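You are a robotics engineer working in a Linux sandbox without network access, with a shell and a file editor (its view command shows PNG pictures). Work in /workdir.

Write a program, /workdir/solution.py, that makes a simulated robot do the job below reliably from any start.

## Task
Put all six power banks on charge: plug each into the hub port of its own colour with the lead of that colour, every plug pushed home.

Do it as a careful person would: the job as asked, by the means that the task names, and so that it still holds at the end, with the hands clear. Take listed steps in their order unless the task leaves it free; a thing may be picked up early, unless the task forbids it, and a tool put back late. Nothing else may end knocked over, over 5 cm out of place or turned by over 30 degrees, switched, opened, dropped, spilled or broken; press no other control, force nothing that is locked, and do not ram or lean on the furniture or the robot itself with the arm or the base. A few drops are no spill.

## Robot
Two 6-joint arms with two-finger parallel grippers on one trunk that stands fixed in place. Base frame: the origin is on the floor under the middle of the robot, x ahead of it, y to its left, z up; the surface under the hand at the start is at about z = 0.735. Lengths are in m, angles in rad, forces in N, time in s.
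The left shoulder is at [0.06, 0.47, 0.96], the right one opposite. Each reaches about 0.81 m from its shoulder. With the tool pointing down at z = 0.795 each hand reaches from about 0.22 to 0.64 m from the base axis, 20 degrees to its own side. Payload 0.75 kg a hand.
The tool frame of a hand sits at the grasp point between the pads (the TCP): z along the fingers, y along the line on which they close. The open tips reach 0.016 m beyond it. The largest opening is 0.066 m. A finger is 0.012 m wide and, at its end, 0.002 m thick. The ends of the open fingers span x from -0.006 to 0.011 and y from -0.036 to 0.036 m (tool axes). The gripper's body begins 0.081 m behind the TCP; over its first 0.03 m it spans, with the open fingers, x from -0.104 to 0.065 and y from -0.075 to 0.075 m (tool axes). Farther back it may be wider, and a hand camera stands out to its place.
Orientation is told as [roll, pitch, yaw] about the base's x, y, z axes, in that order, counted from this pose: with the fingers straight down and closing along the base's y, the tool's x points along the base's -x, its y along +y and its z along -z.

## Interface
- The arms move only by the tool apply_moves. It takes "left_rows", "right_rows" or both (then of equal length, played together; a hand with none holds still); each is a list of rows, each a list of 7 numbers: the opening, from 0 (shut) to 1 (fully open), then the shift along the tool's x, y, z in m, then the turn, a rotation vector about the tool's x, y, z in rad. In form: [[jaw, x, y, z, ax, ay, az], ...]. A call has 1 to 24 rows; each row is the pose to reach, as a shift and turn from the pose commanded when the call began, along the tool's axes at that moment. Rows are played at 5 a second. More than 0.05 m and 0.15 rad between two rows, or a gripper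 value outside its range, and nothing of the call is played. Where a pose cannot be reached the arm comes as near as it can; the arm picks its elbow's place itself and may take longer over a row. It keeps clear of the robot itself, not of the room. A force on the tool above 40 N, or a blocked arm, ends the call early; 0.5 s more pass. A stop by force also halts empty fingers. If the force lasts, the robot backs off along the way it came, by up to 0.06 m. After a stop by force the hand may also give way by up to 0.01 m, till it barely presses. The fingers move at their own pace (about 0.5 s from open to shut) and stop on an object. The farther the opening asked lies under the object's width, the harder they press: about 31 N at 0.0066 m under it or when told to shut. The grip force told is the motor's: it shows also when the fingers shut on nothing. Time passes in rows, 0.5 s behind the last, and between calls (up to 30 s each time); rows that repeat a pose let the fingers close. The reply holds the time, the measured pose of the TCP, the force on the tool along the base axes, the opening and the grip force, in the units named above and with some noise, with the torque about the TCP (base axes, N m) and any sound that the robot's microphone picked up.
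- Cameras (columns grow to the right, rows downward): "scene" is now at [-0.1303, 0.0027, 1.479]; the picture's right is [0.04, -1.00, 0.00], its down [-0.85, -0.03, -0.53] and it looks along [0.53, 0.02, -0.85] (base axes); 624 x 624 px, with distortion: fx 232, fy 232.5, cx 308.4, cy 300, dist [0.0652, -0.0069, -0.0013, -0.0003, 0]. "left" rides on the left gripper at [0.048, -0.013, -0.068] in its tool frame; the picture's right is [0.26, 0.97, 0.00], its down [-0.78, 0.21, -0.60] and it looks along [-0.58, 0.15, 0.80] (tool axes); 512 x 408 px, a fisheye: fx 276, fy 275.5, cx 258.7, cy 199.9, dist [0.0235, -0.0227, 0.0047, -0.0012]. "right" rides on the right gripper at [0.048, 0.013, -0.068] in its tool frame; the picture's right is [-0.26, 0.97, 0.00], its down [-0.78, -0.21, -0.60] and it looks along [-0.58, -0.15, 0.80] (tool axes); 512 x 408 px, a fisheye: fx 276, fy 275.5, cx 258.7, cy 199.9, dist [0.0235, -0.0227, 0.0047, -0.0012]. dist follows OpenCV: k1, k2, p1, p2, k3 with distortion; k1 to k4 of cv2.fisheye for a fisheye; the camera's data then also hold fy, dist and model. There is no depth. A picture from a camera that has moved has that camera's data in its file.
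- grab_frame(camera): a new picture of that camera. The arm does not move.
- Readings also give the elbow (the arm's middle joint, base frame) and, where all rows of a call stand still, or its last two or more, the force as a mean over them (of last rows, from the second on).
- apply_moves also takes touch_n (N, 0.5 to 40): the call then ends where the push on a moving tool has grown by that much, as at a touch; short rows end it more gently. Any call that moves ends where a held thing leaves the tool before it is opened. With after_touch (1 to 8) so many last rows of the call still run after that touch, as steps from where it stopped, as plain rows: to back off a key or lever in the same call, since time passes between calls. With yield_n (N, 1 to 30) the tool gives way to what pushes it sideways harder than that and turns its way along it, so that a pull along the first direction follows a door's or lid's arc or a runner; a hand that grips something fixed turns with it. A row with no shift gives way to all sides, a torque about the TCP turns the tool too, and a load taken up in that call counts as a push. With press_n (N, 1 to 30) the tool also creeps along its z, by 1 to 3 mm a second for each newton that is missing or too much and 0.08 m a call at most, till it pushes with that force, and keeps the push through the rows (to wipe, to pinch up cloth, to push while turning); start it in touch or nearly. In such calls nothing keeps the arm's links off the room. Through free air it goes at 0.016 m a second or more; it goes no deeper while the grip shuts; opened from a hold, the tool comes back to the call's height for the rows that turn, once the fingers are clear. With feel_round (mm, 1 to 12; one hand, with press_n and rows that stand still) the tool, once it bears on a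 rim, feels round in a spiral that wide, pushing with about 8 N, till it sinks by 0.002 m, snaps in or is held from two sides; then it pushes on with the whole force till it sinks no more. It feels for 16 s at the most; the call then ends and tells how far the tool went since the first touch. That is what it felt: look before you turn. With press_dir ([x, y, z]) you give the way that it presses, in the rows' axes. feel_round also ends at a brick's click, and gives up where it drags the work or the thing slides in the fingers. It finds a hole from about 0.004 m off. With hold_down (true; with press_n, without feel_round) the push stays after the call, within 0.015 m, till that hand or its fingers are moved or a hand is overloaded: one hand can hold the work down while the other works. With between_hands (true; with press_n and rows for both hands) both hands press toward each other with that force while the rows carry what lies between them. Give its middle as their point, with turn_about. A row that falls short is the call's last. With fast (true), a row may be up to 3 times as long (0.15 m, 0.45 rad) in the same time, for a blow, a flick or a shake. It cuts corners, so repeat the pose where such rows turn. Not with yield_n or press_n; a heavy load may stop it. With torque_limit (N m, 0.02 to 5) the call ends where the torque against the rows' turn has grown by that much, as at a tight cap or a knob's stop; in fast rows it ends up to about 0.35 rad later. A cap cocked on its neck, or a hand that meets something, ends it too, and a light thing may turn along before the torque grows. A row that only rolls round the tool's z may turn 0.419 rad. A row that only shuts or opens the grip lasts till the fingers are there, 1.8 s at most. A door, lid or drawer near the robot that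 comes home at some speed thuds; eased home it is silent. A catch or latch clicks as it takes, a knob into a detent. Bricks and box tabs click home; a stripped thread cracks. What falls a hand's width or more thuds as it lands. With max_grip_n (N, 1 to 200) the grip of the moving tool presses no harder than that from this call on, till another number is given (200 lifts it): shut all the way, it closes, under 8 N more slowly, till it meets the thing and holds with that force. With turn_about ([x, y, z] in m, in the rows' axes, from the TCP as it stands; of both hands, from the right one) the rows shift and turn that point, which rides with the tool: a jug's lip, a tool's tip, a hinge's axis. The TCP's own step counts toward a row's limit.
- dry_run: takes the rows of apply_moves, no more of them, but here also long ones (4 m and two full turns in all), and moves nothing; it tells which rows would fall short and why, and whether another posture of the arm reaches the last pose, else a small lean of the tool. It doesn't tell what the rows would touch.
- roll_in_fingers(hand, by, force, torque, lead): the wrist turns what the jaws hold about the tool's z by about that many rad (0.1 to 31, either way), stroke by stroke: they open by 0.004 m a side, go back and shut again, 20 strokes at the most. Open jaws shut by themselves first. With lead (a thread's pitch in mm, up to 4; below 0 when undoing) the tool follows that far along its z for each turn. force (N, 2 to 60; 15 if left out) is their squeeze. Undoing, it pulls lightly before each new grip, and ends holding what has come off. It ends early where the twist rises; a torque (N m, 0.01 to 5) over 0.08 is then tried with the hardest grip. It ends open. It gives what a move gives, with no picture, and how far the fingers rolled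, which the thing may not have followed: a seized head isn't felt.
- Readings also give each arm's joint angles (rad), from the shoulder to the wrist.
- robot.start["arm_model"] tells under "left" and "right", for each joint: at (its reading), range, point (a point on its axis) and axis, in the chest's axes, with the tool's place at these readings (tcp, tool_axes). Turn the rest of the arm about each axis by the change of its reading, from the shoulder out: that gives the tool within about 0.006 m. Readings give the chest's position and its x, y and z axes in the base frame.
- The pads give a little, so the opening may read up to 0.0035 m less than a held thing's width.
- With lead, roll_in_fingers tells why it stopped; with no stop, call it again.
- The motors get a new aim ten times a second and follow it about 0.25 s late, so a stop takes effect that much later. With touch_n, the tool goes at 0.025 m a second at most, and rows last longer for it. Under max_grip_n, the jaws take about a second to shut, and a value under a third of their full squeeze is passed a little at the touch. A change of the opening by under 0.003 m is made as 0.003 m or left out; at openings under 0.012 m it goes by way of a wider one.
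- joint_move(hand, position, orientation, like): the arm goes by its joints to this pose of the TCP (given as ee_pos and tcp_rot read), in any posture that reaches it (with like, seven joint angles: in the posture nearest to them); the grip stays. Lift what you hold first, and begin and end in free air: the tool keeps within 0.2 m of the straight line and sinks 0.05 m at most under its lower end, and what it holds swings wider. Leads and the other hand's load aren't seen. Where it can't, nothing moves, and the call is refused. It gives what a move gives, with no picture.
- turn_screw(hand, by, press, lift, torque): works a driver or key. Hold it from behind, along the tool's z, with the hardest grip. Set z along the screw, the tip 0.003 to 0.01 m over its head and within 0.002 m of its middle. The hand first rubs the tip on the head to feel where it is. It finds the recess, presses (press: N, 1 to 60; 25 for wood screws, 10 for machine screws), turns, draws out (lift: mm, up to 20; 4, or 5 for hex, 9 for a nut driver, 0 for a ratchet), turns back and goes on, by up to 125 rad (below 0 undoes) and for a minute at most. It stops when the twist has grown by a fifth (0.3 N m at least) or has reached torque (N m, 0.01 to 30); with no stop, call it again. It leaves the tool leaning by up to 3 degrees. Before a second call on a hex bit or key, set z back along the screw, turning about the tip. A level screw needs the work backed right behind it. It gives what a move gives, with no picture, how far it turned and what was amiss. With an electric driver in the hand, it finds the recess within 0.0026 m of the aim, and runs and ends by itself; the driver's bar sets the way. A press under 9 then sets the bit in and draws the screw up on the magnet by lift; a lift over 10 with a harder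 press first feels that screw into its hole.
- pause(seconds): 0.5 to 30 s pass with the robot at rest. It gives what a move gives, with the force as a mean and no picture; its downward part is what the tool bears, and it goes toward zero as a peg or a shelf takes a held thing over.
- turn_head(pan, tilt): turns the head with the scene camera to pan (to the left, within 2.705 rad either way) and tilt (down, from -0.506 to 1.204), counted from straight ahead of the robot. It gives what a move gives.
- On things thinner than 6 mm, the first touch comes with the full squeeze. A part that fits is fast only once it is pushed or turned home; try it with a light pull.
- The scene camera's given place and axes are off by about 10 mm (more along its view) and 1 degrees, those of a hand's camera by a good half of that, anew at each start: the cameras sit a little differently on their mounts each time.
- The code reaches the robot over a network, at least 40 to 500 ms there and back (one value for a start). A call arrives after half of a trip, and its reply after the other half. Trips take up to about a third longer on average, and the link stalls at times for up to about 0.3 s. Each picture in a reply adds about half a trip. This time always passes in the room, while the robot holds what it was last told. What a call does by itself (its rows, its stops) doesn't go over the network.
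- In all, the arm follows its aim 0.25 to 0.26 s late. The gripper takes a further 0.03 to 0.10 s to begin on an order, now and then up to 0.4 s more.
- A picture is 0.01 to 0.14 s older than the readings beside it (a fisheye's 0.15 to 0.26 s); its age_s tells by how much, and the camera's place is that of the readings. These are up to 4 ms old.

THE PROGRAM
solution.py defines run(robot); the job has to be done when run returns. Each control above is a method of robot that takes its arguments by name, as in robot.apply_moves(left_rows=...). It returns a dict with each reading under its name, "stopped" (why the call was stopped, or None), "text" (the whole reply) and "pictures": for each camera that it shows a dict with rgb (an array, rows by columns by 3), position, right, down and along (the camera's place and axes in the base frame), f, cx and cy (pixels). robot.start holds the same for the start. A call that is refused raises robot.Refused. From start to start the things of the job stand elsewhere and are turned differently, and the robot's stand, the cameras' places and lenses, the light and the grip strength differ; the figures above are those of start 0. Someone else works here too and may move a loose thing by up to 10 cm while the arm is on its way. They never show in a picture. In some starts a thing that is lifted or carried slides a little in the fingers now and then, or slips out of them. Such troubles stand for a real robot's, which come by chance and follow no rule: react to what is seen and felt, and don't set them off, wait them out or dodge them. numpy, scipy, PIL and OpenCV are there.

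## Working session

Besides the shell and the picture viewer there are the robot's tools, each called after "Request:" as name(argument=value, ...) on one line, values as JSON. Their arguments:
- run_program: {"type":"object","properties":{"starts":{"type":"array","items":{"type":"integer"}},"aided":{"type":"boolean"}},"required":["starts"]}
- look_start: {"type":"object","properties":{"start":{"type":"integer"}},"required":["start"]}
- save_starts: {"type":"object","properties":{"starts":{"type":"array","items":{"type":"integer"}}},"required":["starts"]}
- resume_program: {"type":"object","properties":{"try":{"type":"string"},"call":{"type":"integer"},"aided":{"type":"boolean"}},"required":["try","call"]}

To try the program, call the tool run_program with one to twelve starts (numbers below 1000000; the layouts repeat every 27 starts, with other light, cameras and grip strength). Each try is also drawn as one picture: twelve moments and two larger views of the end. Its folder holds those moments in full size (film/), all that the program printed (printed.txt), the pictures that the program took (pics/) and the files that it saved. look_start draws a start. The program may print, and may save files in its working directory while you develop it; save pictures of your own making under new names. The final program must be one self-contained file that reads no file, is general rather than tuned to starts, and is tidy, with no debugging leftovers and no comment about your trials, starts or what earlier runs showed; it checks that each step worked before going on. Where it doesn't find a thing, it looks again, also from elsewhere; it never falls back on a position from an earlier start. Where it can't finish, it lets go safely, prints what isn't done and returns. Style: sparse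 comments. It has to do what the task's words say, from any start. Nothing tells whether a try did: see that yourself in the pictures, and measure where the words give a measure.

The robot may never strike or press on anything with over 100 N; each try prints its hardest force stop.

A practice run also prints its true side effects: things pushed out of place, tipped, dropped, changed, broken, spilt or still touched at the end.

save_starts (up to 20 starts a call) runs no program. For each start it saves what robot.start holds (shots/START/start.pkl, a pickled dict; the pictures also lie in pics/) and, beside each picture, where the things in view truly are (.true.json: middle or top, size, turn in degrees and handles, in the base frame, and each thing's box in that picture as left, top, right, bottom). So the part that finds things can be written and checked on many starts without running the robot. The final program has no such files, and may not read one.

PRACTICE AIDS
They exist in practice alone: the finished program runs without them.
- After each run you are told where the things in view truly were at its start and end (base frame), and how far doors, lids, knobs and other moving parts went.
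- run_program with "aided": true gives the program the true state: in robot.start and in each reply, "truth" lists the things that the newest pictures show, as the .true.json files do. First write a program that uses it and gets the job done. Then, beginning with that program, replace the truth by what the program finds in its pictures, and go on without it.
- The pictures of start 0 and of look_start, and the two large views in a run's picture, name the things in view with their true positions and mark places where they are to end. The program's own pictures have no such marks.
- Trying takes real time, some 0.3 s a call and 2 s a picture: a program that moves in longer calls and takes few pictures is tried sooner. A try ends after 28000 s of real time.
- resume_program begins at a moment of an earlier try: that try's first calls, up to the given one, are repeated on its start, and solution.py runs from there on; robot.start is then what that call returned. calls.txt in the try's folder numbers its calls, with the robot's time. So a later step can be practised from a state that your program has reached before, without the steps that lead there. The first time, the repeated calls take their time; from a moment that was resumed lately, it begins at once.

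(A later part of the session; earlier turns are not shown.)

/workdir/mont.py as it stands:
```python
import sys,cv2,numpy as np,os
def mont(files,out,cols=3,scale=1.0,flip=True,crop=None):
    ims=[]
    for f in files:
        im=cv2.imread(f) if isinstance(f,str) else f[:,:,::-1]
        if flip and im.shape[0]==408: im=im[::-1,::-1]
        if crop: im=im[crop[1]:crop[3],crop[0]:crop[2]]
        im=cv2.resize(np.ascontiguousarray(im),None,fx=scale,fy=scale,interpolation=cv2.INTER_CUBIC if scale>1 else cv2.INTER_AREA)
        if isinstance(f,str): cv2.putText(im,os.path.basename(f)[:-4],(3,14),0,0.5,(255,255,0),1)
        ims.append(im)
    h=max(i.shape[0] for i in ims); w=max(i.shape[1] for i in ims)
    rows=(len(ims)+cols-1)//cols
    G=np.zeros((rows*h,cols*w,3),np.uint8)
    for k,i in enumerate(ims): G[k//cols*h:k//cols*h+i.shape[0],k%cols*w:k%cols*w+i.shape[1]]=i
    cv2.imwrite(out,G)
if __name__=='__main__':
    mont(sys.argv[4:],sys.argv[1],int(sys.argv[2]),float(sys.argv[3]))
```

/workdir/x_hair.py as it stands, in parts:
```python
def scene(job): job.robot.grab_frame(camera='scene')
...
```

```bash
cd /workdir; sed -n 1,370p src/g_job.py
```

```text
# ---------------------------------------------------------------- the job

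KEYS = [(colour, kind) for colour in range(6) for kind in (WIDE, NARROW)]
FORCES = (1.5, 4, 7, 9.5, 12, 14, 16, 18, 20, 22)
BRACE = 20
TIP_OVER = 0.75
SLIPS = [(0, 0, 0), (0.004, 0, 0), (-0.004, 0, 0), (0, 0.003, 0), (0, -0.003, 0), (0, -0.006, 0), (0, 0, 0.2), (0, 0, -0.2), (0, 0, 0.45), (0, 0, -0.45)]
Sighting = namedtuple("Sighting", "pose rank crowd")


def plug_outline(pic, X, kind, pad=0.0, grow=0):
    half = BODY[kind] / 2 + pad
    return pic.outline(put(X, corners((-BODY[kind][0] - BOOT[0] - pad, -half[1], -half[2]), (BLADE[kind][0] + pad, half[1], half[2]))), grow)


def crowding(pic, key, X, back):
    """How much of the room that the fingers need is taken by cords or plugs."""
    colour, kind = key
    x, half = -back * BODY[kind][0], girth(X, kind) / 2
    beside = lattice((x - 0.009, half + 0.001, -0.002), (x + 0.009, half + 0.011, -0.002), 0.001)
    uv = pic.pixels(put(righted(X), np.r_[beside, beside * (1, -1, 1)]))
    shown = pic.sees(uv) & ~pic.lookup(plug_outline(pic, X, kind, grow=2), uv)
    return float((pic.lookup(pic.maps, uv).max(0)[shown] > 0.5).sum() / max(shown.sum(), 100))


def level_hold(hold, kind):
    """The pads centre a plug and set it square; only its place between them and its pitch are free."""
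    back = pose(-0.7 * BODY[kind][0] * EX)
    T = hold @ back
    ahead = T[:3, 0] * (1, 0, 1) / norm(T[[0, 2], 0])
    side = np.sign(T[1, 1]) * EY
    return pose(T[:3, 3] * (1, 0, 1), np.c_[ahead, side, np.cross(ahead, side)]) @ inv(back)


class Job:
    def __init__(self, robot):
        self.robot, self.arms = robot, [Arm(robot, "left"), Arm(robot, "right")]
        self.station, self.edge, self.bank_shift = None, 0.28, np.zeros(6)
        self.gripped, self.grip_width = None, 0.0
        self.seen, self.fresh, self.guess, self.hint, self.last = {}, set(), {}, {}, None
        self.offered, self.home, self.unsure = set(), set(), True
        self.tries, self.snags, self.fails, self.pushes, self.tugs, self.tips = (Counter() for _ in range(6))

    def room(self, but=None):
        return Room(self.station, (self.home | self.offered) - {but}, self.edge)

    # ------------------------------------------------------------ getting about

    def rest_pose(self, arm):
        return upright((0.36, 0.5 * arm.side, 1.05))

    def travel(self, arm, goal, width, but=None):
        for other in self.arms:
            if other is not arm and norm(gap(other.tool, self.rest_pose(other))[:3]) > 0.05:
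                self.go(other, self.rest_pose(other), FULL)
        self.go(arm, goal, width, but)

    def go(self, arm, goal, width, but=None):
        way = free_way(arm, goal, max(width, arm.width), self.room(but))
        if way is None:
            raise Snag("found no way for the hand")
        if arm.tool[2, 3] < TABLE + 0.11 and len(way) > 1:
            arm.move(way.pop(0), rest=0)
        arm.move(*way, jaw=width, step=0.04)

    def recover(self):
        """Lets go of what is held, low over the table if it can, and brings the hands clear."""
        for arm in self.arms:
            for step in (self.let_go, self.rise):
                try:
                    step(arm)
                except (Snag, self.robot.Refused):
                    pass

    def let_go(self, arm):
        if arm.jaw > 0:
            return
        try:
            over = put(inv(self.station), put(arm.tool, TIP * EZ))
            if arm.width > 0.005 and (over[0] < -0.035 or abs(over[1]) > 0.22):
                arm.move(moved(arm.tool, min(0, 0.012 - over[2]) * EZ), step=0.01)
        finally:
            arm.open_to(arm.width + 0.01)

    def rise(self, arm):
        if arm.tool[2, 3] < TABLE + 0.14:
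            arm.move(arm.tool @ pose(-0.03 * EZ))
            arm.move(eased(arm, arm.tool, 0.15))
        if arm.adrift:
            arm.swing(self.rest_pose(arm))

    # ------------------------------------------------------------ setting up

    def calibrate(self, arm):
        """Finds where the hand's camera sits, from pictures of the fingers."""
        for x, y, tilt in ((0.40, 0.40, 0), (0.40, 0.52, 0.2), (0.46, 0.46, 0.6)):
            arm.move(upright((x, y * arm.side, 0.96), 0, tilt))
            shots = []
            for width in (0.036, FULL):
                arm.open_to(width)
                shots.append((arm.look(), arm.width))
            fit = fit_mount(shots, inv(arm.read) @ shots[-1][0].told)
            log('mount', arm.hand, show(inv(fit.pose)), '%.2f' % fit.share)  #D
            if fit.share > 0.8:
                arm.mount = inv(fit.pose)
                return arm.move(self.rest_pose(arm))
        raise Snag("could not find the fingers in their camera's picture")

    def fit_station(self, pic, S, pivot, sigma, rough):
        start = station_search(pic, S, pivot, sigma)[0] if rough else None
        views = [(pic, pic.cam, lambda M: station_edges(M, self.bank_shift, self.home))]
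        return Fit(views, S, pivot, sigma, (8, 5, 3, 2, 1.5), start=start, groups=15, grow=0.4, slack=[(1 + k, EY, 0.0008) for k in range(6)])

    def find_station(self):
        """Finds the hub and the table's edge, and squares each arm's readings with the hub."""
        for arm in self.arms:
            if self.station is not None:
                self.go(arm, self.rest_pose(arm), FULL)
        scene = Picture(self.robot.grab_frame(camera="scene")["pictures"]["scene"])
        score, rough = station_from_afar(scene)
        if score < 0.4:
            raise Snag("did not find the hub")
        self.station, views = rough, []
        for arm in self.arms:
            for x, y, z in ((-0.03, 0.15, 0.13), (-0.06, 0.17, 0.16), (-0.05, 0.12, 0.14)):
                self.travel(arm, eased(arm, upright(put(rough, (x, y * arm.side, z)), heading(rough), 0.5), 0), FULL)
                pic = shot(arm, 'station')
                self.hide_plugs(pic, rough, self.room().plugs, 0.004)
                fit = self.fit_station(pic, rough, pose(pic.cam[:3, 3]), np.r_[0.025, 0.025, 0.015, 0.06, 0.06, 0.07], True)
                log('station', arm.hand, '%.2f %d' % (fit.share, fit.count), show(fit.pose), fit.slack * 1e3)  #D
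                if fit.share > 0.75 - 0.01 * len(self.home) and fit.count > 70 - 2 * len(self.home):
                    break
            else:
                raise Snag("could not make out the hub's ports")
            self.bank_shift += fit.slack
            views.append((arm.read, inv(fit.pose) @ arm.tool))
        read, local = (np.array([view[k][:2, 3] for view in views]) for k in (0, 1))
        yaw = wrap(np.arctan2(*(read[0] - read[1])[::-1]) - np.arctan2(*(local[0] - local[1])[::-1]))
        self.station = flat(*(read.mean(0) - rot(yaw * EZ)[:2, :2] @ local.mean(0)), TABLE, yaw)
        for arm, (read, local) in zip(self.arms, views):
            T = self.station @ local
            arm.skew, arm.shift = T[:3, :3] @ read[:3, :3].T, T[:3, 3] - read[:3, 3]
        xs = np.arange(0.15, rough[0, 3] - 0.06, 0.003)
        light = np.median(scene.from_above(scene.rgb.mean(-1), xs, rough[1, 3] + np.linspace(-0.25, 0.25, 50), TABLE)[0], 1)
        dark = np.flatnonzero(light < 0.72 * light[-5:].mean())
        self.edge = (xs[dark[-1]] if len(dark) else xs[0]) + self.station[0, 3] - rough[0, 3]
        self.unsure = False
        log('S', show(self.station), 'edge %.3f' % self.edge, [(a.shift * 1e3, rotvec(a.skew) / DEG) for a in self.arms])  #D

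    # ------------------------------------------------------------ finding plugs

    def hide_plugs(self, pic, S, keys, pad):
        for key in keys:
            pic.hidden |= plug_outline(pic, S @ port(key), key[1], pad)

    def hide_hub(self, pic):
        for box in HUB:
            pic.hidden |= pic.outline(put(self.station, corners(np.maximum(box[0], (-1, -1, 0.004)), box[1])))
        self.hide_plugs(pic, self.station, self.room().plugs, 0.004)

    def anchor(self, pic):
        """Corrects a picture's camera pose by the hub, where enough of the hub is in view."""
        hidden = pic.hidden.copy()
        self.hide_plugs(pic, self.station, self.room().plugs, 0.002)
        if pic.sees(pic.pixels(put(self.station, PORT_EDGES[:, :3]))).sum() > 40:
            fit = self.fit_station(pic, self.station, pose(pic.cam[:3, 3]), np.repeat((0.007, 0.03), 3), True)
            if fit.share > 0.7 and fit.count > 50:
                near = min(KEYS, key=lambda key: norm((self.station @ port(key) - pic.cam)[:2, 3]))
                self.follow_hub(fit.pose, near, (0.012, 0.022), (0, 0.9))
                pic.cam = self.station @ inv(fit.pose) @ pic.cam
                SHOTS[-1]['cam'] = pic.cam  #D
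        pic.hidden = hidden

    def view(self, spot, height, tag):
        """A picture of a place on the table, from above."""
        options = [(arm, upright((spot[0] - height * np.tan(tilt) + shift, spot[1], TABLE + height), 0, tilt))
                   for tilt, shift in ((0, 0), (-0.25, 0.02), (0.25, -0.01), (0.5, -0.02)) for arm in self.arms]
        costs = [max(arm.strain([T])[0], 0.6) + 0.01 * k + 0.05 * (arm.tool[2, 3] > 1) + (clearance([T], FULL, self.room())[0] < 0.015)
                 for k, (arm, T) in enumerate(options)]
        arm, T = options[np.argmin(costs)]
        self.travel(arm, eased(arm, T, 0), FULL)
        pic = shot(arm, tag)
        self.anchor(pic)
        return pic

    def glance(self, spot, height, colours):
        """Looks at a place and notes the loose plugs of these colours."""
        pic = self.view(spot, height, 'glance')
        self.hide_hub(pic)
        for colour in colours:
            kinds = [kind for kind in (WIDE, NARROW) if (colour, kind) not in self.room().plugs]
            for at in thick_spots(pic, colour, np.add(spot[:2], (0.04, 0)), 0.2) if kinds else ():
                (score, X), kind = max(((plug_guess(pic, colour, kind, at), kind) for kind in kinds), key=lambda guess: guess[0][0])
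                key, rank = (colour, kind), score - norm(X[:3, 3] - pic.cam[:3, 3])
                log('   saw', name(key), '%.2f' % score, X[:2, 3] * 1e3, '%.0f' % (heading(X) / DEG))  #D
                self.hint[colour] = max(self.hint.get(colour, (-1,)), (rank, *at))
                if score > 0.55 and (key not in self.fresh or rank > self.seen[key].rank):
                    self.seen[key] = Sighting(X, rank, min(crowding(pic, key, X, back) for back in (0.45, 0.7)))
                    self.guess[key] = X[:2, 3]
                    self.fresh.add(key)

    def viewpoints(self):
        y, near = self.station[1, 3], max(self.edge + 0.08, 0.31)
        side = [(near, 0.2), (near, 0.42), (near + 0.14, 0.45), (near + 0.28, 0.46), (near + 0.28, 0.3), (near + 0.14, 0.28)]
        return [np.array([x, y + sign * dy]) for sign in (1, -1) for x, dy in side] + [np.array([near, y])]

    def clear_view(self, key):
        return key in self.fresh and self.seen[key].rank > 0.5

    def survey(self):
        for spot in self.viewpoints():
            colours = {key[0] for key in KEYS if key not in self.home and not self.clear_view(key)}
            own = {colour for colour in colours if (colour < 3) == (spot[1] > self.station[1, 3])}
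            if own:
                self.glance(spot, 0.17, own)

    def locate(self, keys):
        """Looks for a lead's loose plugs where the first of them should be, and then all over the table."""
        key = keys[0]
        self.fresh -= set(keys)
        self.hint.pop(key[0], None)
        guess = self.guess.get(key, put(self.station, (0, 0.3 if key[0] < 3 else -0.3, 0))[:2])
        spots = sorted(self.viewpoints(), key=lambda spot: norm(spot - guess))
        if len(keys) == 1:
            spots = [spot for spot in spots if norm(spot - (self.station @ port(mate(key)))[:2, 3]) < CORD + 0.05]
        spots, done = [guess - (0.025, 0)] + spots, []
        while spots and not self.clear_view(key) and (len(done) < 4 or not self.fresh & set(keys)):
            rank, *at = self.hint.get(key[0], (0, 0, 0))
            closer = [at + np.array(shift) for shift in ((-0.015, 0), (-0.04, 0.035), (-0.04, -0.035)) if rank > 0.15]
            closer = [spot for spot in closer if all(norm(spot - other) > 0.025 for other in done)]
            done.append(closer[0] if closer else spots.pop(0))
            self.glance(done[-1], 0.14 if closer or len(done) == 1 else 0.17, {key[0]})
        for key in set(keys) - self.fresh:
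            self.seen.pop(key, None)

    # ------------------------------------------------------------ choosing the next step

    def loose(self, colour):
        """A lead's plugs that aren't home, the one to begin with first: the inner one, if the fingers have room at it."""
        def cost(key):
            if key not in self.seen:
                return 1
            here, there = (put(inv(self.station) @ self.seen.get(k, self.seen[key]).pose, -0.02 * EX) for k in (key, mate(key)))
            outer = (here[1] - there[1]) * (1 if colour < 3 else -1) > 0
            return 0.12 * outer - 0.2 * (key == self.last) + self.trouble(key)
        return sorted((key for key in KEYS if key[0] == colour and key not in self.home), key=cost)

    def trouble(self, key):
        blocked = not any(grips(self.arms, key, self.seen[key].pose, self.room()))
        return 0.3 * blocked + 0.3 * ramp(self.seen[key].crowd, 0.02, 0.15) + 0.1 * self.fails[key]

    def next_lead(self):
        """A lead that is begun is finished first; then comes the lead nearest to the hub's front."""
        def cost(colour):
            keys = self.loose(colour)
            later = 1.5 * (self.snags[colour] // 4 + self.tries[colour] // 10)
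            if len(keys) == 1 or keys[0] == self.last:
                return later - 0.5
            if keys[0] not in self.seen:
                return later + 0.8
            x, y, _ = np.mean([put(inv(self.station) @ self.seen[key].pose, -0.02 * EX) for key in keys if key in self.seen], 0)
            return later + np.hypot(x + 0.1, y) + self.trouble(keys[0])
        return min((colour for colour in range(6) if self.loose(colour) and self.tries[colour] < 25), key=cost, default=None)

    def taken(self, key):
        """Points on the table where other leads lie."""
        points, plugs = [np.full((1, 3), 9.0)], self.room().plugs
        for other in KEYS:
            if other in plugs and mate(other) in plugs:
                points.append(put(self.station @ port(other), lattice((-0.13 - port(other)[0, 3], -0.01, 0), (0, 0.01, 0), 0.015)))
            elif other in self.seen and other not in plugs and other != key:
                points.append(put(self.seen[other].pose, np.outer(np.arange(0.01, -0.14 if other[0] != key[0] else -0.04, -0.01), EX)))
        return np.vstack(points)

    def plan(self, key):
        """A plug on its side is tipped over as it is put down, each time the other way round if both ways are open."""
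        X, room = self.seen[key].pose, self.room()
        relay = lambda roll: plan_relay(self.arms, key, X, room, self.taken(key), roll)
        if on_side(X):
            roll = TIP_OVER * (-1) ** self.tips[key]
            return relay(roll) or relay(-roll)
        direct = plan_direct(self.arms, key, X, room)
        if direct and direct.cost < 1.2:
            return direct
        other = relay(0)
        return other if other and (not direct or other.cost + 0.3 < direct.cost) else direct

    # ------------------------------------------------------------ taking and carrying

    def approach(self, key, plan, X):
        """Brings the open hand near a plug and takes a picture."""
        grip, width = grip_pose(X, key[1], plan.tilt, plan.turned), girth(X, key[1]) + SPARE
        width = 0.04 if clearance([moved(grip, 0.012 * EZ)], 0.04, self.room(key))[0] > 0.008 else width
        self.travel(plan.arm, moved(grip, 0.018 * EZ) @ pose(-0.032 * EZ), width, key)
        return shot(plan.arm, 'mid')

    def confirmed(self, key, fit):
        log(' mid %.2f %d' % (fit.share, fit.count), show(fit.pose))  #D
        if fit.share < 0.55 or fit.count < 20:
            raise Snag(f"the {name(key)} is not where it was")
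        return fit.pose

    def pick(self, key, plan, X, back=0.7):
        """Takes a plug that the hand is near, and tells its pose in the tool's axes."""
        arm, kind, width, edgewise = plan.arm, key[1], girth(X, key[1]), on_side(X)
        above = lambda height: moved(grip_pose(X, kind, plan.tilt, plan.turned, back), height * EZ)
        arm.move(above(0.024), above(0.012))
        fit = fit_plug(shot(arm, 'near'), key, X, (0.003, 0.003, 0.003, 0.04, 0.05, 0.04))
        log(' near %.2f %d' % (fit.share, fit.count), show(fit.pose), back)  #D
        if fit.share < 0.5 or on_side(fit.pose) != edgewise:
            raise Snag(f"lost sight of the {name(key)}")
        X = fit.pose
        arm.settle(above(0.01), 0.0015, 0.008, jaw=width + SPARE)
        arm.settle(above(0), 0.001, 0.007, step=0.005)
        log(' down', gap(above(0), arm.tool)[:3] * 1e3, arm.force)  #D
        fit = fit_plug(shot(arm, 'open'), key, X, (0.0012, 0.001, 0.001, 0.02, 0.02, 0.02))
        hold = inv(arm.tool) @ righted(fit.pose if fit.share > 0.55 else X)
        arm.open_to(0)
        log(' open %.2f %d' % (fit.share, fit.count), show(hold), 'width', arm.width, arm.grip)  #D
        if not -0.003 < arm.width - width < -0.0002:
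            raise Snag(f"missed the {name(key)}")
        self.gripped, self.grip_width = level_hold(hold, kind), arm.width
        return self.gripped

    def check_grip(self, arm, key):
        if arm.width < self.grip_width - 0.0025:
            self.guess[key] = arm.tool[:2, 3]
            raise Snag(f"the {name(key)} slipped out of the fingers")

    def carry(self, key, plan, hold):
        arm, loose = plan.arm, mate(key) not in self.home
        start = arm.tool @ hold
        way = carry_way(arm, key, hold, start, plan.goal, self.room())
        if way is None:
            raise Snag(f"found no way for the {name(key)}")
        try:
            arm.move(*way[:-1], step=0.015)
        finally:
            self.guess[key] = arm.tool[:2, 3]
            if loose:
                self.guess[mate(key)] = towed(self.guess.get(mate(key), start[:2, 3]), [T @ hold for T in way[:-1]], key[1])
        self.check_grip(arm, key)
        log(' carried', arm.force, arm.width)  #D

    def lay_down(self, arm, key, hold, X):
        arm.settle(moved(X @ inv(hold), 0.003 * EZ), 0.002, step=0.012)
        self.offered.discard(key)
        self.release(arm)
        self.guess[key] = X[:2, 3]

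    def release(self, arm):
        arm.open_to(arm.width + 0.011)
        arm.move(arm.tool @ pose(-0.035 * EZ), step=0.012)

    def find_cord(self, key):
        """Pictures of a lead, its cord's line from this plug's end on, and how many points at the start are only guessed."""
        colour, kind = key
        from_mate = mate(key) in self.home and (key not in self.fresh or self.tugs[key] % 2)
        if from_mate:
            X = self.station @ port(mate(key))
            starts, ways = [boot_end(X, 1 - kind)], [-X[:3, 0]]
            front = put(self.station, (-0.06, port(mate(key))[1, 3], 0))[:2]
            spot = front + np.clip((self.guess.get(key, front) - front) / 2, -0.05, 0.05)
        elif key in self.fresh:
            X = self.seen[key].pose
            starts, ways, spot = [boot_end(X, kind)], [-X[:3, 0]], put(X, -0.08 * EX)[:2]
        elif colour in self.hint:
            spot = np.array(self.hint[colour][1:])
```

```bash
cd /workdir; sed -n 371,720p src/g_job.py; cat src/h_run.py xlib.py build.py
```

```text
            ways = [rot(a * EZ)[0] for a in np.arange(24) * 15 * DEG]
            starts = [np.r_[spot, CORD_Z] + 0.015 * way for way in ways]
        else:
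            raise Snag(f"did not find the {name(key)}")
        spot = spot + np.random.default_rng(self.tugs[key]).uniform(-0.01, 0.01, 2) * min(self.tugs[key] - 1, 3)
        pics = [self.view(spot + shift, 0.17, 'cord') for shift in ((-0.02, 0.055), (0.02, 0), (-0.02, -0.055), (-0.06, 0))]
        line = follow_cord(pics, colour, starts, ways, CORD if from_mate else 0.7 * CORD, self.edge)
        log('  cord', 'from mate' * from_mate, len(line), put(inv(self.station), line[::5]).round(3).tolist())  #D
        if len(line) < (32 if from_mate and self.tugs[key] < 4 else 8):
            raise Snag(f"could not follow the {COLOURS[colour]} cord")
        if not from_mate:
            return pics, line, 0
        guessed = round(CORD / LINK) + 1 - len(line)
        return pics, np.r_[line, line[-1] + np.outer(np.arange(1, guessed + 1), (line[-1] - line[-4]) * (1, 1, 0) / 3)][::-1], guessed

    def tug(self, key):
        """Draws a plug that can't be gripped out into the open, by its cord."""
        self.tugs[key] += 1
        pics, line, guessed = self.find_cord(key)
        crowd = cord_crowding(pics, line) + np.random.default_rng(self.tugs[key]).random(len(line)) * min(0.3 * (self.tugs[key] - 1), 1)
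        crowd[:guessed + 1] = np.inf
        plan = plan_tug(self.arms, key, line, self.room(), self.taken(key), crowd)
        if plan is None:
            raise Snag(f"found no grip on the {COLOURS[key[0]]} cord")
        arm, i, way = plan
        log('TUG', name(key), arm.hand, i, show(inv(self.station) @ way[0]), 'by', (way[-1] - way[0])[:3, 3] * 1e3)  #D
        self.travel(arm, moved(way[0], 0.03 * EZ), 0.024)
        pic, across, shifts = shot(arm, 'hover'), np.cross(line[i + 2] - line[i - 2], EZ), np.arange(-0.02, 0.0201, 0.001)
        across /= norm(across)
        shown = pic.lookup(cv2.dilate(pic.maps[key[0]], np.ones((5, 5))), pic.pixels(line[max(i - 3, 0):i + 4] + shifts[:, None, None] * across)).mean(1)
        k = (gaussian_filter1d(shown, 1.5) - 12 * abs(shifts)).argmax()
        if shown[k] < 0.4:
            raise Snag(f"the {COLOURS[key[0]]} cord is not where it was")
        way = [moved(T, shifts[k] * across) for T in way]
        arm.settle(moved(way[0], 0.015 * EZ), 0.002, 0.008, jaw=0.02)
        arm.settle(way[0], 0.005, step=0.005)
        arm.open_to(0)
        log('  tug shift %.0f width %.1f' % (shifts[k] * 1e3, arm.width * 1e3), gap(way[0], arm.tool)[:3] * 1e3, arm.force)  #D
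        if arm.width < 0.0008:
            raise Snag(f"missed the {COLOURS[key[0]]} cord")
        arm.move(*way[1:], step=0.006, touch_n=22)
        shot(arm, 'tugged')  #D
        self.release(arm)
        self.guess[key] = line[0, :2] + (way[-1] - way[0])[:2, 3]
        self.fails[key] = 0

    # ------------------------------------------------------------ plugging in

    def fit_hold(self, pic, arm, key, hold):
        """The plug's pose between the pads; where it doesn't fit well, a wider search shows whether it has slid."""
        X, last, hidden = arm.tool @ self.gripped, arm.tool @ hold, pic.hidden
        pic.hidden = finger_shadow(pic, arm.mount, arm.width, 0, (np.sign(arm.mount[1, 3]),))
        fit = kept = fit_plug(pic, key, X, (0.0012, 0.0003, 0.0012, 0.01, 0.05, 0.01), [last])
        if kept.share < 0.72:
            pivot = last @ pose(-0.7 * BODY[key[1]][0] * EX)
            starts = [pivot @ twist((x, 0, z, 0, pitch, 0)) @ inv(pivot) @ last for x, z, pitch in SLIPS]
            slid = fit_plug(pic, key, X, (0.004, 0.0003, 0.003, 0.01, 0.2, 0.01), starts)
            if slid.merit > kept.merit + 6:
                fit, self.gripped = slid, level_hold(inv(arm.tool) @ slid.pose, key[1])
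        pic.hidden = hidden
        self.holdinfo = 'p %d %.2f%s' % (fit.count, fit.share, ' SLID(%.2f)' % kept.share * (fit is not kept))  #D
        return inv(arm.tool) @ fit.pose if fit.share > 0.45 else hold

    def fit_port(self, pic, key, S, rough):
        """The station's pose and the port's."""
        self.hide_plugs(pic, S, self.room(key).plugs, 0.002)
        sigma, fits = np.repeat((0.008, 0.015) if rough else (0.003, 0.006), 3), []
        for spread, searched in ((1, False), (1, True), (2.5, True)):
            fits.append(self.fit_station(pic, S, S @ port(key), spread * sigma, searched))
            fit = max(fits, key=lambda fit: fit.merit)
            if fit.share > 0.7 and (searched or not rough):
                break
        self.portinfo = 's %d %.2f' % (fit.count, fit.share)  #D
        if fit.share < 0.5 or fit.count < np.interp(fit.share, (0.6, 0.9), (24, 14 if rough else 8)):
            self.unsure = True
            log(self.portinfo)  #D
            raise Snag("could not make out the port")
        return fit.pose, fit.pose @ port(key) @ pose((self.bank_shift + fit.slack)[key[0]] * (key[1] == NARROW) * EY)

    def fit_seated(self, pic, key):
        """The fit of a plug in its port, and its pose in the port's axes."""
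        hidden = pic.hidden.copy()
        self.hide_plugs(pic, self.station, [key], 0.003)
        S, P = self.fit_port(pic, key, self.station, True)
        self.follow_hub(S, key)
        others = cv2.erode((np.delete(pic.maps, [key[0], WHITE], 0).max(0) > 0.5).astype(np.uint8), np.ones((3, 3)))
        pic.hidden = hidden | (cv2.dilate(others, np.ones((7, 7))) > 0)
        fit = fit_plug(pic, key, P, (0.005, 0.0005, 0.0005, 0.02, 0.04, 0.03), [P @ pose(-t * EX) for t in (0, 0.003, 0.006)], True)
        if fit.share < 0.75:
            starts = [P @ twist((-0.004, 0, 0, 0, pitch, yaw)) for pitch in (-0.25, -0.1, 0.1) for yaw in (-0.24, -0.12, 0, 0.12, 0.24)]
            askew = fit_plug(pic, key, P, (0.005, 0.001, 0.001, 0.05, 0.12, 0.15), starts, True)
            fit = askew if askew.merit > fit.merit + 8 else fit
        log('  seat', self.portinfo, 'p %d %.2f' % (fit.count, fit.share), show(inv(P) @ fit.pose))  #D
        return fit, inv(P) @ fit.pose

    def follow_hub(self, S, key, offs=(0.005, 0.015), shares=(0.25, 0.85)):
        """Shifts the station's pose toward a new sight of it; small differences are mostly the arm's own error."""
        old, new = self.station @ port(key), S @ port(key)
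        T = between(old, new, np.interp(norm(gap(old, new)[:2]), offs, shares))
        self.station = flat(*T[:2, 3], TABLE + port(key)[2, 3], heading(T)) @ inv(port(key))

    def sight(self, arm, key, hold, S, tag, rough=False):
        """The plug's pose in the hand, the station's pose and the port's, all from one picture."""
        self.check_grip(arm, key)
        pic = shot(arm, tag, 1)
        hold = self.fit_hold(pic, arm, key, hold)
        pic.hidden |= plug_outline(pic, arm.tool @ hold, key[1], grow=1)
        S, P = self.fit_port(pic, key, S, rough)
        log('  %-5s' % tag, self.holdinfo, self.portinfo, 'hold', hold[:3, 3] * 1e3, '%.1f' % (np.arctan2(hold[2, 0], -hold[0, 0]) / DEG), 'tip', show(inv(P) @ arm.tool @ hold @ pose(BLADE[key[1]][0] * EX)))  #D
        return hold, S, P

    def stroke(self, arm, aim, axis):
        """Backs off and comes up to a commanded pose in one even move, so that the joints' friction repeats."""
        back = moved(aim, -STAND_OFF * axis)
        arm.play(steps(arm.aim, back, 0.01, 0.05) + [back] + steps(back, aim, 0.004, 1) + [aim])

    def line_up(self, arm, key, hold, S, P, offset):
        """Brings the tip of the blade into the mouth of the port."""
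        tip = pose(BLADE[key[1]][0] * EX)
        wanted = lambda depth: P @ pose(np.r_[depth, offset]) @ inv(hold @ tip)
        arm.move(wanted(-0.006), step=0.004)
        for k in range(9):
            hold, S, P = self.sight(arm, key, hold, S, 'al%d' % k)
            miss = untwist(inv(P @ pose(np.r_[0, offset])) @ arm.tool @ hold @ tip)
            if abs(miss[1:3]).max() < 0.0007 + 0.0001 * k and miss[0] > -0.0015 and norm(miss[3:]) < 0.05:
                return hold, S, P
            change = gap(arm.tool, wanted(0.0005 if k else -0.0005)) * (0.7 if k else 1)
            self.stroke(arm, pose(arm.aim[:3, 3] + change[:3], rot(change[3:]) @ arm.aim[:3, :3]), P[:3, 0])
        raise Snag(f"could not line up the {name(key)}")

    def push(self, arm, key, P, depth):
        """Pushes straight in, harder while nothing gives; tells whether the plug snapped home."""
        axis, start, lag, snaps = P[:3, 0], arm.read, arm.lag, arm.snaps
        stage, gone = 0, 0.0
        while stage < len(FORCES) and arm.snaps == snaps and depth + gone < BLADE[key[1]][0] + 0.006:
            if FORCES[stage] > 10 and depth + gone < 0.002:
                break
            arm.lean(moved(start, (gone + 0.0005) * axis), FORCES[stage] * axis, lag)
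            shift = put(arm.read, 0.013 * EZ) - put(start, 0.013 * EZ)
            log('   push %.1f' % FORCES[stage], shift @ P[:3, :3] * 1e3, 'F', arm.force @ P[:3, :3], *txt(arm))  #D
            stage += shift @ axis - gone < 0.0012
            gone = shift @ axis
        arm.lean(moved(start, gone * axis), -axis, lag)
        self.pushes[key] += stage == len(FORCES)
        return arm.snaps > snaps

    def press_home(self, arm, key, hold, S, P):
        """Pushes till the plug snaps in, three times at most; tells whether the blade may be in the port."""
        tip, snaps = pose(BLADE[key[1]][0] * EX), arm.snaps
        depth = (inv(P) @ arm.tool @ hold @ tip)[0, 3]
        try:
            for _ in range(3):
                if self.push(arm, key, P, depth):
                    break
                hold, S, P = self.sight(arm, key, hold, S, 'end', True)
                miss = untwist(inv(P) @ arm.tool @ hold @ tip)
                if miss[0] < 0.0011 or abs(miss[1:3]).max() > 0.003:
                    return False
                if norm(miss[3:]) > 0.06:
                    self.straighten(arm, key, hold, P)
                depth = max(miss[0], 0.002)
        except Snag as trouble:
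            print(trouble)
        self.pushes[key] += 2 * (arm.snaps > snaps)
        return True

    def straighten(self, arm, key, hold, P):
        """Sets a plug that stands in its port square with it."""
        out = (inv(P) @ arm.tool @ hold)[0, 3]
        arm.move(P @ pose(out * EX) @ inv(hold), step=0.004)

    @contextmanager
    def braced(self, worker, key):
        """Holds the hub down with the other hand where a push toward one of its ends would slide it round."""
        arm = self.arms[worker is self.arms[0]]
        spot = plan_brace(arm, key, self.station) if abs(port(key)[1, 3]) > 0.05 else None
        if spot is None:
            yield
            return
        self.go(arm, moved(spot, 0.04 * EZ), 0.04)
        pic = shot(arm, 'brace')
        self.anchor(pic)
        spot = moved(spot, gap(spot, arm.tool @ arm.mount @ inv(pic.cam) @ spot)[:3])
        arm.move(moved(spot, 0.015 * EZ), moved(spot, 0.004 * EZ), jaw=0, step=0.008)
        lag = arm.lag
        try:
            arm.lean(arm.as_read(spot), -BRACE * EZ, lag)
            log('  brace', arm.hand, show(inv(self.station) @ spot @ pose(TIP * EZ)), gap(spot, arm.tool)[:3] * 1e3, arm.force)  #D
            yield
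        finally:
            arm.lean(arm.read, np.zeros(3), lag)
            arm.move(moved(arm.tool, 0.04 * EZ), step=0.015)

    def dock(self, arm, key, hold):
        """Puts a held plug into its port and lets go; if it won't enter, it is laid down in front of the hub."""
        S = self.station
        self.pushes[key] = 0
        try:
            hold, S, P = self.sight(arm, key, hold, S, 'entry', True)
            self.offered.add(key)
            arm.move(stand_off(key, S) @ inv(hold), step=0.012)
            with self.braced(arm, key):
                hold, S, P = self.sight(arm, key, hold, S, 'down', True)
                for offset in ((0, 0), (0, 0), (0, 0.0012), (0, -0.0012)):
                    hold, S, P = self.line_up(arm, key, hold, S, P, np.array(offset))
                    if self.press_home(arm, key, hold, S, P):
                        return self.release(arm)
                    arm.move(stand_off(key, S) @ inv(hold), step=0.004)
            raise Snag(f"the {name(key)} did not go in")
        except Snag:
            if arm.jaw == 0 and arm.width > 0.005:
                X = S @ flat(-0.06, port(key)[1, 3], BODY[key[1]][2] / 2, 0)
                arm.move(stand_off(key, S) @ inv(hold), moved(X, port(key)[2, 3] * EZ) @ inv(hold), step=0.008)
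                self.lay_down(arm, key, hold, X)
            raise

    def redock(self, key, X):
        """Takes a plug that stands part of the way in its port, and pushes it home."""
        log('AGAIN', name(key))  #D
        plan = self.port_plan(key)
        X = self.confirmed(key, self.fit_seated(self.approach(key, plan, X), key)[0])
        arm, hold = plan.arm, self.pick(key, plan, X)
        try:
            with self.braced(arm, key):
                hold, S, P = self.sight(arm, key, hold, self.station, 'again', True)
                self.straighten(arm, key, hold, P)
                self.press_home(arm, key, *self.sight(arm, key, hold, S, 'again'))
        finally:
            self.release(arm)
        self.inspect(key, arm)

    def port_plan(self, key):
        options = [(dock_effort(arm, key, usual_hold(key[1], tilt), self.room(key)) + (tilt - 0.45) ** 2, arm, tilt) for arm in self.arms for tilt in TILTS]
        cost, arm, tilt = min(options, key=lambda option: option[0])
        return Plan(cost, arm, tilt, False, None, True)

    def inspect(self, key, arm=None):
        """Looks at a port and notes whether its plug is home; tells the plug's pose if it is only part of the way in."""
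        plan, X, pushed = self.port_plan(key), None, self.pushes[key] >= 2
        for view in ([None] if arm else []) + [(0.075 - 0.03 * key[1], 0), (0.04, 0.012), (0.04, -0.012), (0.02, 0)]:
            if view:
                arm, at = plan.arm, self.station @ port(key) @ pose(view[1] * EY)
                self.travel(arm, moved(grip_pose(at, key[1], plan.tilt), view[0] * EZ), 0.04, key)
            else:
                arm.open_to(0.04)
            fit, off = self.fit_seated(shot(arm, 'seat'), key)
            if fit.share > 0.55 and fit.count > 12:
                if pushed and off[0, 3] > -0.002 and norm(rotvec(off)) < 0.09:
                    self.home.add(key)
                    self.offered.discard(key)
                    return None
                X, pushed = fit.pose, pushed and X is None
                if not pushed:
                    break
        self.home.discard(key)
        (self.offered.discard if X is None else self.offered.add)(key)
        self.guess[key] = put(self.station, (-0.05, port(key)[1, 3], 0))[:2]
        self.pushes[key] = min(self.pushes[key], 1)
        return X

    # ------------------------------------------------------------ the whole

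    def bring(self, key, plan, again=False):
        """Takes a plug from the table to its port, or to a place on the way."""
        log('PLAN', name(key), 'cost %.2f' % plan.cost, plan.arm.hand, plan.tilt, plan.turned, 'dock' if plan.docks else show(inv(self.station) @ plan.goal), 'from', show(inv(self.station) @ self.seen[key].pose))  #D
        self.last = key
        self.fails[key] += not again
        before = self.seen[key].pose
        pic = self.approach(key, plan, before)
        self.hide_plugs(pic, self.station, self.room().plugs, 0.004)
        X = self.confirmed(key, refind_plug(pic, key, before))
        if on_side(X) != on_side(before):
            self.seen[key] = self.seen[key]._replace(pose=X)
            plan = None if again else self.plan(key)
            if plan is None:
                raise Snag(f"found no grip on the {name(key)} as it lies")
            return self.bring(key, plan, True)
        back = min((0.7, 0.55, 0.4, 0.82), key=lambda back: crowding(pic, key, X, back) + 0.03 * abs(back - 0.7))
        hold = self.pick(key, plan, X, back)
        self.tips[key] += on_side(X)
        self.carry(key, plan, hold)
        self.fails[key] = 0
        if plan.docks:
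            self.dock(plan.arm, key, hold)
            self.inspect(key, plan.arm)
        else:
            self.lay_down(plan.arm, key, hold, plan.goal)

    def step(self, colour):
        """Brings a lead a step nearer to being plugged in."""
        if self.unsure:
            self.find_station()
        for key in ((colour, WIDE), (colour, NARROW)):
            doubt = self.fails[mate(key)] if key in self.home else key in self.pushes and key not in self.seen
            X = self.inspect(key) if doubt or key in self.offered else None
            if X is not None:
                self.last = key
                return self.redock(key, X)
        if self.loose(colour):
            self.locate(self.loose(colour))
            keys = self.loose(colour)
            for key in keys:
                plan = self.plan(key) if key in self.fresh and self.fails[key] % 3 < 2 else None
                if plan:
                    return self.bring(key, plan)
            self.last = keys[self.tries[colour] % len(keys)]
            self.fails[self.last] += 1
            self.tug(self.last)

    def attempt(self, action, *args):
        try:
            action(*args)
            return True
        except (Snag, self.robot.Refused) as trouble:
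            print(f"{trouble}; trying again")
            self.recover()
            return False

    def set_up(self):
        for arm in self.arms:
            arm.move(self.rest_pose(arm))
        for arm in self.arms:
            if arm.mount is None:
                self.calibrate(arm)
        self.find_station()
        self.survey()

    def work(self):
        if not any(self.attempt(self.set_up) for _ in range(3)):
            return
        while self.next_lead() is not None:
            while (colour := self.next_lead()) is not None:
                self.tries[colour] += 1
                done = self.attempt(self.step, colour)
                self.snags[colour] = 0 if done else self.snags[colour] + 1
                if done: log('HOME' if self.last in self.home else 'STEP', name(self.last), CALLS[0])  #D
                if sum(self.tries.values()) > len(self.home) + LIMIT[0]: return  #D
            for key in sorted(self.home):
                any(self.attempt(self.inspect, key) for _ in range(2))
            log('CHECKED', len(self.home), CALLS[0])  #D

    def finish(self):
        self.recover()
        for arm in self.arms:
            self.attempt(self.go, arm, self.rest_pose(arm), FULL)


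def run(robot):
    job = Job(robot)
    job.work()
    job.finish()
    missing = [name(key) for key in KEYS if key not in job.home]
    print("Not plugged in: " + ", ".join(missing) if missing else "All six power banks are on charge.")


import pickle, traceback
np.set_printoptions(suppress=True,linewidth=250,precision=1)
PLAYS=[]; CALLS=[0]; SHOTS=[]; LIMIT=[16]; JOB=[None]
def log(*a): print(*a)
class Rec:
    def __init__(s,r): s.r=r; s.start=r.start; s.Refused=r.Refused
    def __getattr__(s,name):
        f=getattr(s.r,name)
        def g(**kw):
            CALLS[0]+=1; return f(**kw)
        return g
def show(T): return '%s %s'%(T[:3,3]*1e3,rotvec(T)/DEG)
def shot(a,tag,margin=2):
    p=a.look(margin); j=JOB[0]
    SHOTS.append(dict(tag=tag,n=CALLS[0],hand=a.hand,cam=p.cam,tool=a.tool,read=a.read,mount=a.mount,width=a.width,lens=(p.f,p.c,p.k),S=j.station,home=set(j.home),offered=set(j.offered),told=p.told))
    print('[%d]'%CALLS[0],end='')
    return p
def txt(a): return [l for l in a.reply['text'].split('\n') if not l.startswith(('left_','right_','chest','head','time','left j','right j'))]
_play=Arm.play
def play(self,aims,jaw=None,**how):
    try: _play(self,aims,jaw,**how)
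    finally:
        r=self.reply; h=self.hand
        PLAYS.append(dict(n=CALLS[0],hand=h,aim=self.aim,read=self.read,q=self.q,lag=self.lag,force=self.force,ft=r[h+'_ft_force'],torque=r[h+'_torque'],J=self.forward(self.q)[1],raw=r[h+'_joint angles'],text=txt(self),last=aims[-3:],keys=[k for k in r if 'mean' in k]))
Arm.play=play
def run(robot):
    job=JOB[0]=Job(Rec(robot))
    try: job.work(); job.finish()
    except Exception: traceback.print_exc(file=__import__('sys').stdout)
    finally:
        pickle.dump(SHOTS,open('shots.pkl','wb')); pickle.dump(PLAYS,open('plays.pkl','wb'))
        print(' '*2300); print('RESULT',len(job.home),'home; tries',sum(job.tries.values()),'missing',' '.join(COLOURS[k[0]][0]+'WN'[k[1]] for k in KEYS if k not in job.home))
import glob,sys
src=''.join(open(f).read() for f in sorted(glob.glob('/workdir/src/*.py')))
for f in sys.argv[1:]: src+='\n'+open(f).read()
open('/workdir/solution.py','w').write(src)
```

```bash
cd /workdir; cat dev.py; ls runs/028_start8 runs/028_start8/pics | head -80; cat t_lay.py | head -50
```

```text
import glob,pickle,json,sys,os
src=''.join(open(f).read() for f in sorted(glob.glob('/workdir/src/*.py')))
open('/workdir/tmp/all.py','w').write(src)
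exec(compile(src,'/workdir/tmp/all.py','exec'))
def loadpic(path):
    d=json.load(open(path.replace('.png','.json'))); d['rgb']=cv2.imread(path)[:,:,::-1].copy(); return Picture(d)
from mont import mont
np.set_printoptions(suppress=True,linewidth=200,precision=3)
def topic(d):
    p=Picture(dict(rgb=d['rgb'],f=d['lens'][0][0],fy=d['lens'][0][1],cx=d['lens'][1][0],cy=d['lens'][1][1],dist=d['lens'][2],model='fisheye',position=d['cam'][:3,3],right=d['cam'][:3,0],down=d['cam'][:3,1],along=d['cam'][:3,2]))
    if d.get('mount') is not None: p.hidden=finger_shadow(p,d['mount'],d['width'],2)
    return p
def log(*a): print(*a)
def show(T): return '%s %s'%(T[:3,3]*1e3,rotvec(T)/DEG)
def shots(run):
    if isinstance(run,int): run=sorted(glob.glob('/workdir/runs/%03d_*'%run))[0]
    elif not run.startswith('/'): run=sorted(glob.glob('/workdir/runs/'+run+'*'))[0]
    L=pickle.load(open(run+'/shots.pkl','rb')); out={}
    F=sorted([f for f in glob.glob(run+'/pics/*.png') if 'scene' not in f],key=lambda f:int(os.path.basename(f).split('_')[0]))[-len(L):]
    for d,f in zip(L,F):
        assert d['hand'] in os.path.basename(f)
        d['file']=f; out[d['n']]=d
    return out
def getpic(d):
    if 'rgb' not in d: d['rgb']=cv2.imread(d['file'])[:,:,::-1].copy()
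    return topic(d)

def sheet(S,ns,out,cols=3,scale=0.8,crop=None,over=None):
    ims=[]
    for n in ns:
        d=S[n]; p=getpic(d); im=d['rgb'].copy()
        if over: im=over(d,p,im)
        im=np.ascontiguousarray(im[::-1,::-1])
        if crop: im=im[crop[1]:crop[3],crop[0]:crop[2]]
        im=cv2.resize(np.ascontiguousarray(im),None,fx=scale,fy=scale,interpolation=cv2.INTER_CUBIC if scale>1 else cv2.INTER_AREA)
        cv2.putText(im,'%d %s'%(n,d['tag']),(3,14),0,0.5,(0,255,255),1); ims.append(im)
    mont(ims,out,cols,1.0,flip=False)
runs/028_start8:
calls.txt
film
film.png
pics
printed.txt
shots.pkl
solution.py

runs/028_start8/pics:
000_left.json
000_left.png
000_right.json
000_right.png
000_scene.json
000_scene.png
006_left.json
006_left.png
008_left.json
008_left.png
013_right.json
013_right.png
015_right.json
015_right.png
018_scene.json
018_scene.png
020_left.json
020_left.png
024_right.json
024_right.png
028_left.json
028_left.png
031_left.json
031_left.png
033_left.json
033_left.png
036_left.json
036_left.png
038_left.json
038_left.png
042_right.json
042_right.png
045_right.json
045_right.png
047_right.json
047_right.png
050_right.json
050_right.png
052_right.json
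052_right.png
054_right.json
054_right.png
057_right.json
057_right.png
064_right.json
064_right.png
067_right.json
067_right.png
068_scene.json
068_scene.png
070_right.json
070_right.png
071_scene.json
071_scene.png
073_scene.json
073_scene.png
075_scene.json
075_scene.png
080_right.json
080_right.png
084_left.json
084_left.png
086_left.json
086_left.png
088_left.json
088_left.png
091_left.json
091_left.png
097_left.json
097_left.png
from dev import *
info=pickle.load(open('tmp/lay.pkl','rb'))
COL=[(230,30,30),(220,190,0),(20,160,50),(30,70,230),(240,110,180),(90,90,90)]
ims=[]
for s in range(27):
    S,names=info[s]; k=350
    im=np.full((190,400,3),255,np.uint8)
    px=lambda p:(int(200-p[1]*k),int(190-(p[0]-0.17)*k))
    cv2.polylines(im,[np.array([px(put(S,c)) for c in ((0,-.185,0),(0,.185,0),(.16,.185,0),(.16,-.185,0))])],True,(0,0,0),1)
    for c in range(6):
        cv2.circle(im,px(put(S,port((c,0))[:3,3])),3,COL[c],-1)
        P=[names.get(name((c,kd))) for kd in (0,1)]; L=names.get('short %s lead'%COLOURS[c])
        for t in P:
            if t:
                a=(t['yaw']+90)*DEG; d=np.array([np.cos(a),np.sin(a),0]); ce=np.array(t['centre'])
                cv2.line(im,px(ce+0.02*d),px(ce-0.02*d),COL[c],4); cv2.line(im,px(ce),px(ce-0.14*d),COL[c],1)
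        if not any(P) and L: cv2.circle(im,px(L['centre']),6,COL[c],1)
    cv2.putText(im,str(s),(3,14),0,0.5,(0,0,0),1); cv2.rectangle(im,(0,0),(399,189),(200,200,200),1); ims.append(im)
mont(ims,'tmp/a.png',4,1,flip=False)
```

```bash
cd /workdir; cat > tmp/v.py <<'E'
from dev import *
import sys
ims=[]
for s in (8,26):
    F=sorted(glob.glob('runs/028_start%d/pics/*scene.png'%s))
    for f in [F[1]]+F[-8:]:
        im=cv2.imread(f)[:,:,::-1][150:400,90:540]
        im=np.ascontiguousarray(im); cv2.putText(im,os.path.basename(f),(3,14),0,0.5,(0,255,255),1); ims.append(im)
mont(ims,'tmp/a.png',3,1.0,flip=False)
E
PYTHONPATH=. python3 tmp/v.py; PYTHONPATH=. python3 t_lay.py >/dev/null; cp tmp/a.png tmp/lay.png; PYTHONPATH=. python3 tmp/v.py
```

```text
Traceback (most recent call last):
  File "/workdir/tmp/v.py", line 1, in <module>
    from dev import *
  File "/workdir/dev.py", line 4, in <module>
    exec(compile(src,'/workdir/tmp/all.py','exec'))
    ~~~~^^^^^^^^^^^^^^^^^^^^^^^^^^^^^^^^^^^^^^^^^^^
  File "/workdir/tmp/all.py", line 6, in <module>
    import cv2
ModuleNotFoundError: No module named 'cv2'
Traceback (most recent call last):
  File "/workdir/t_lay.py", line 1, in <module>
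    from dev import *
  File "/workdir/dev.py", line 4, in <module>
    exec(compile(src,'/workdir/tmp/all.py','exec'))
    ~~~~^^^^^^^^^^^^^^^^^^^^^^^^^^^^^^^^^^^^^^^^^^^
  File "/workdir/tmp/all.py", line 6, in <module>
    import cv2
ModuleNotFoundError: No module named 'cv2'
Traceback (most recent call last):
  File "/workdir/tmp/v.py", line 1, in <module>
    from dev import *
  File "/workdir/dev.py", line 4, in <module>
    exec(compile(src,'/workdir/tmp/all.py','exec'))
    ~~~~^^^^^^^^^^^^^^^^^^^^^^^^^^^^^^^^^^^^^^^^^^^
  File "/workdir/tmp/all.py", line 6, in <module>
    import cv2
ModuleNotFoundError: No module named 'cv2'
```

View /workdir/tmp/a.png

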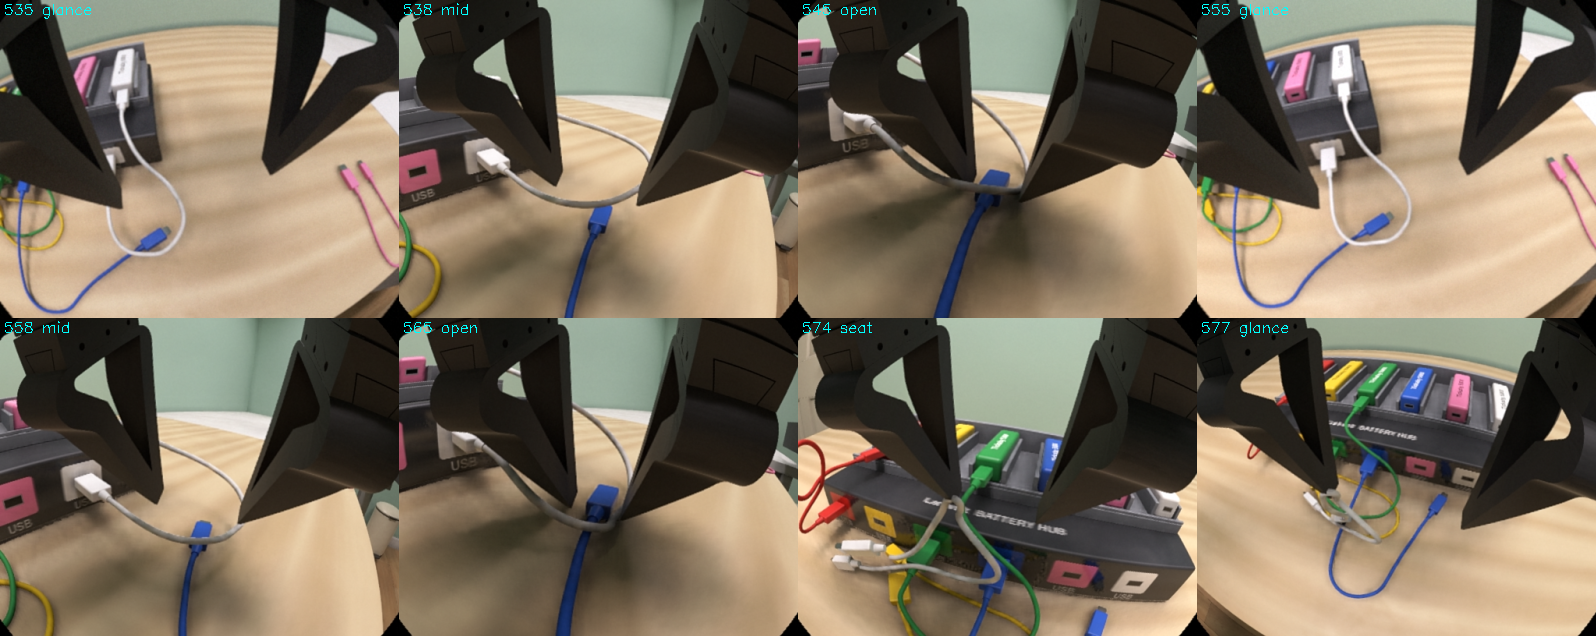

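View /workdir/tmp/lay.png

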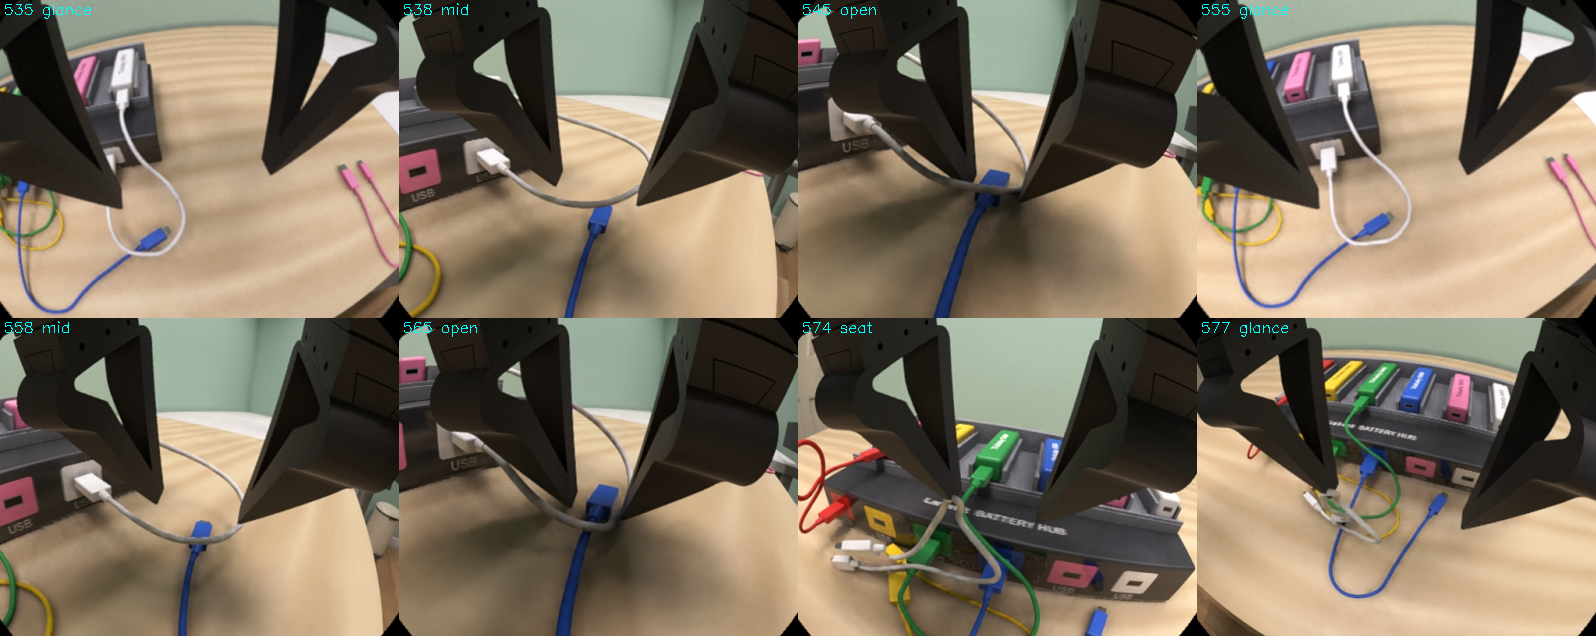

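```bash
cd /workdir; cp tmp/v.py t_v.py; python3 t_lay.py >/dev/null; cp tmp/a.png tmp/lay.png; python3 t_v.py
```

```text
(no output)
```

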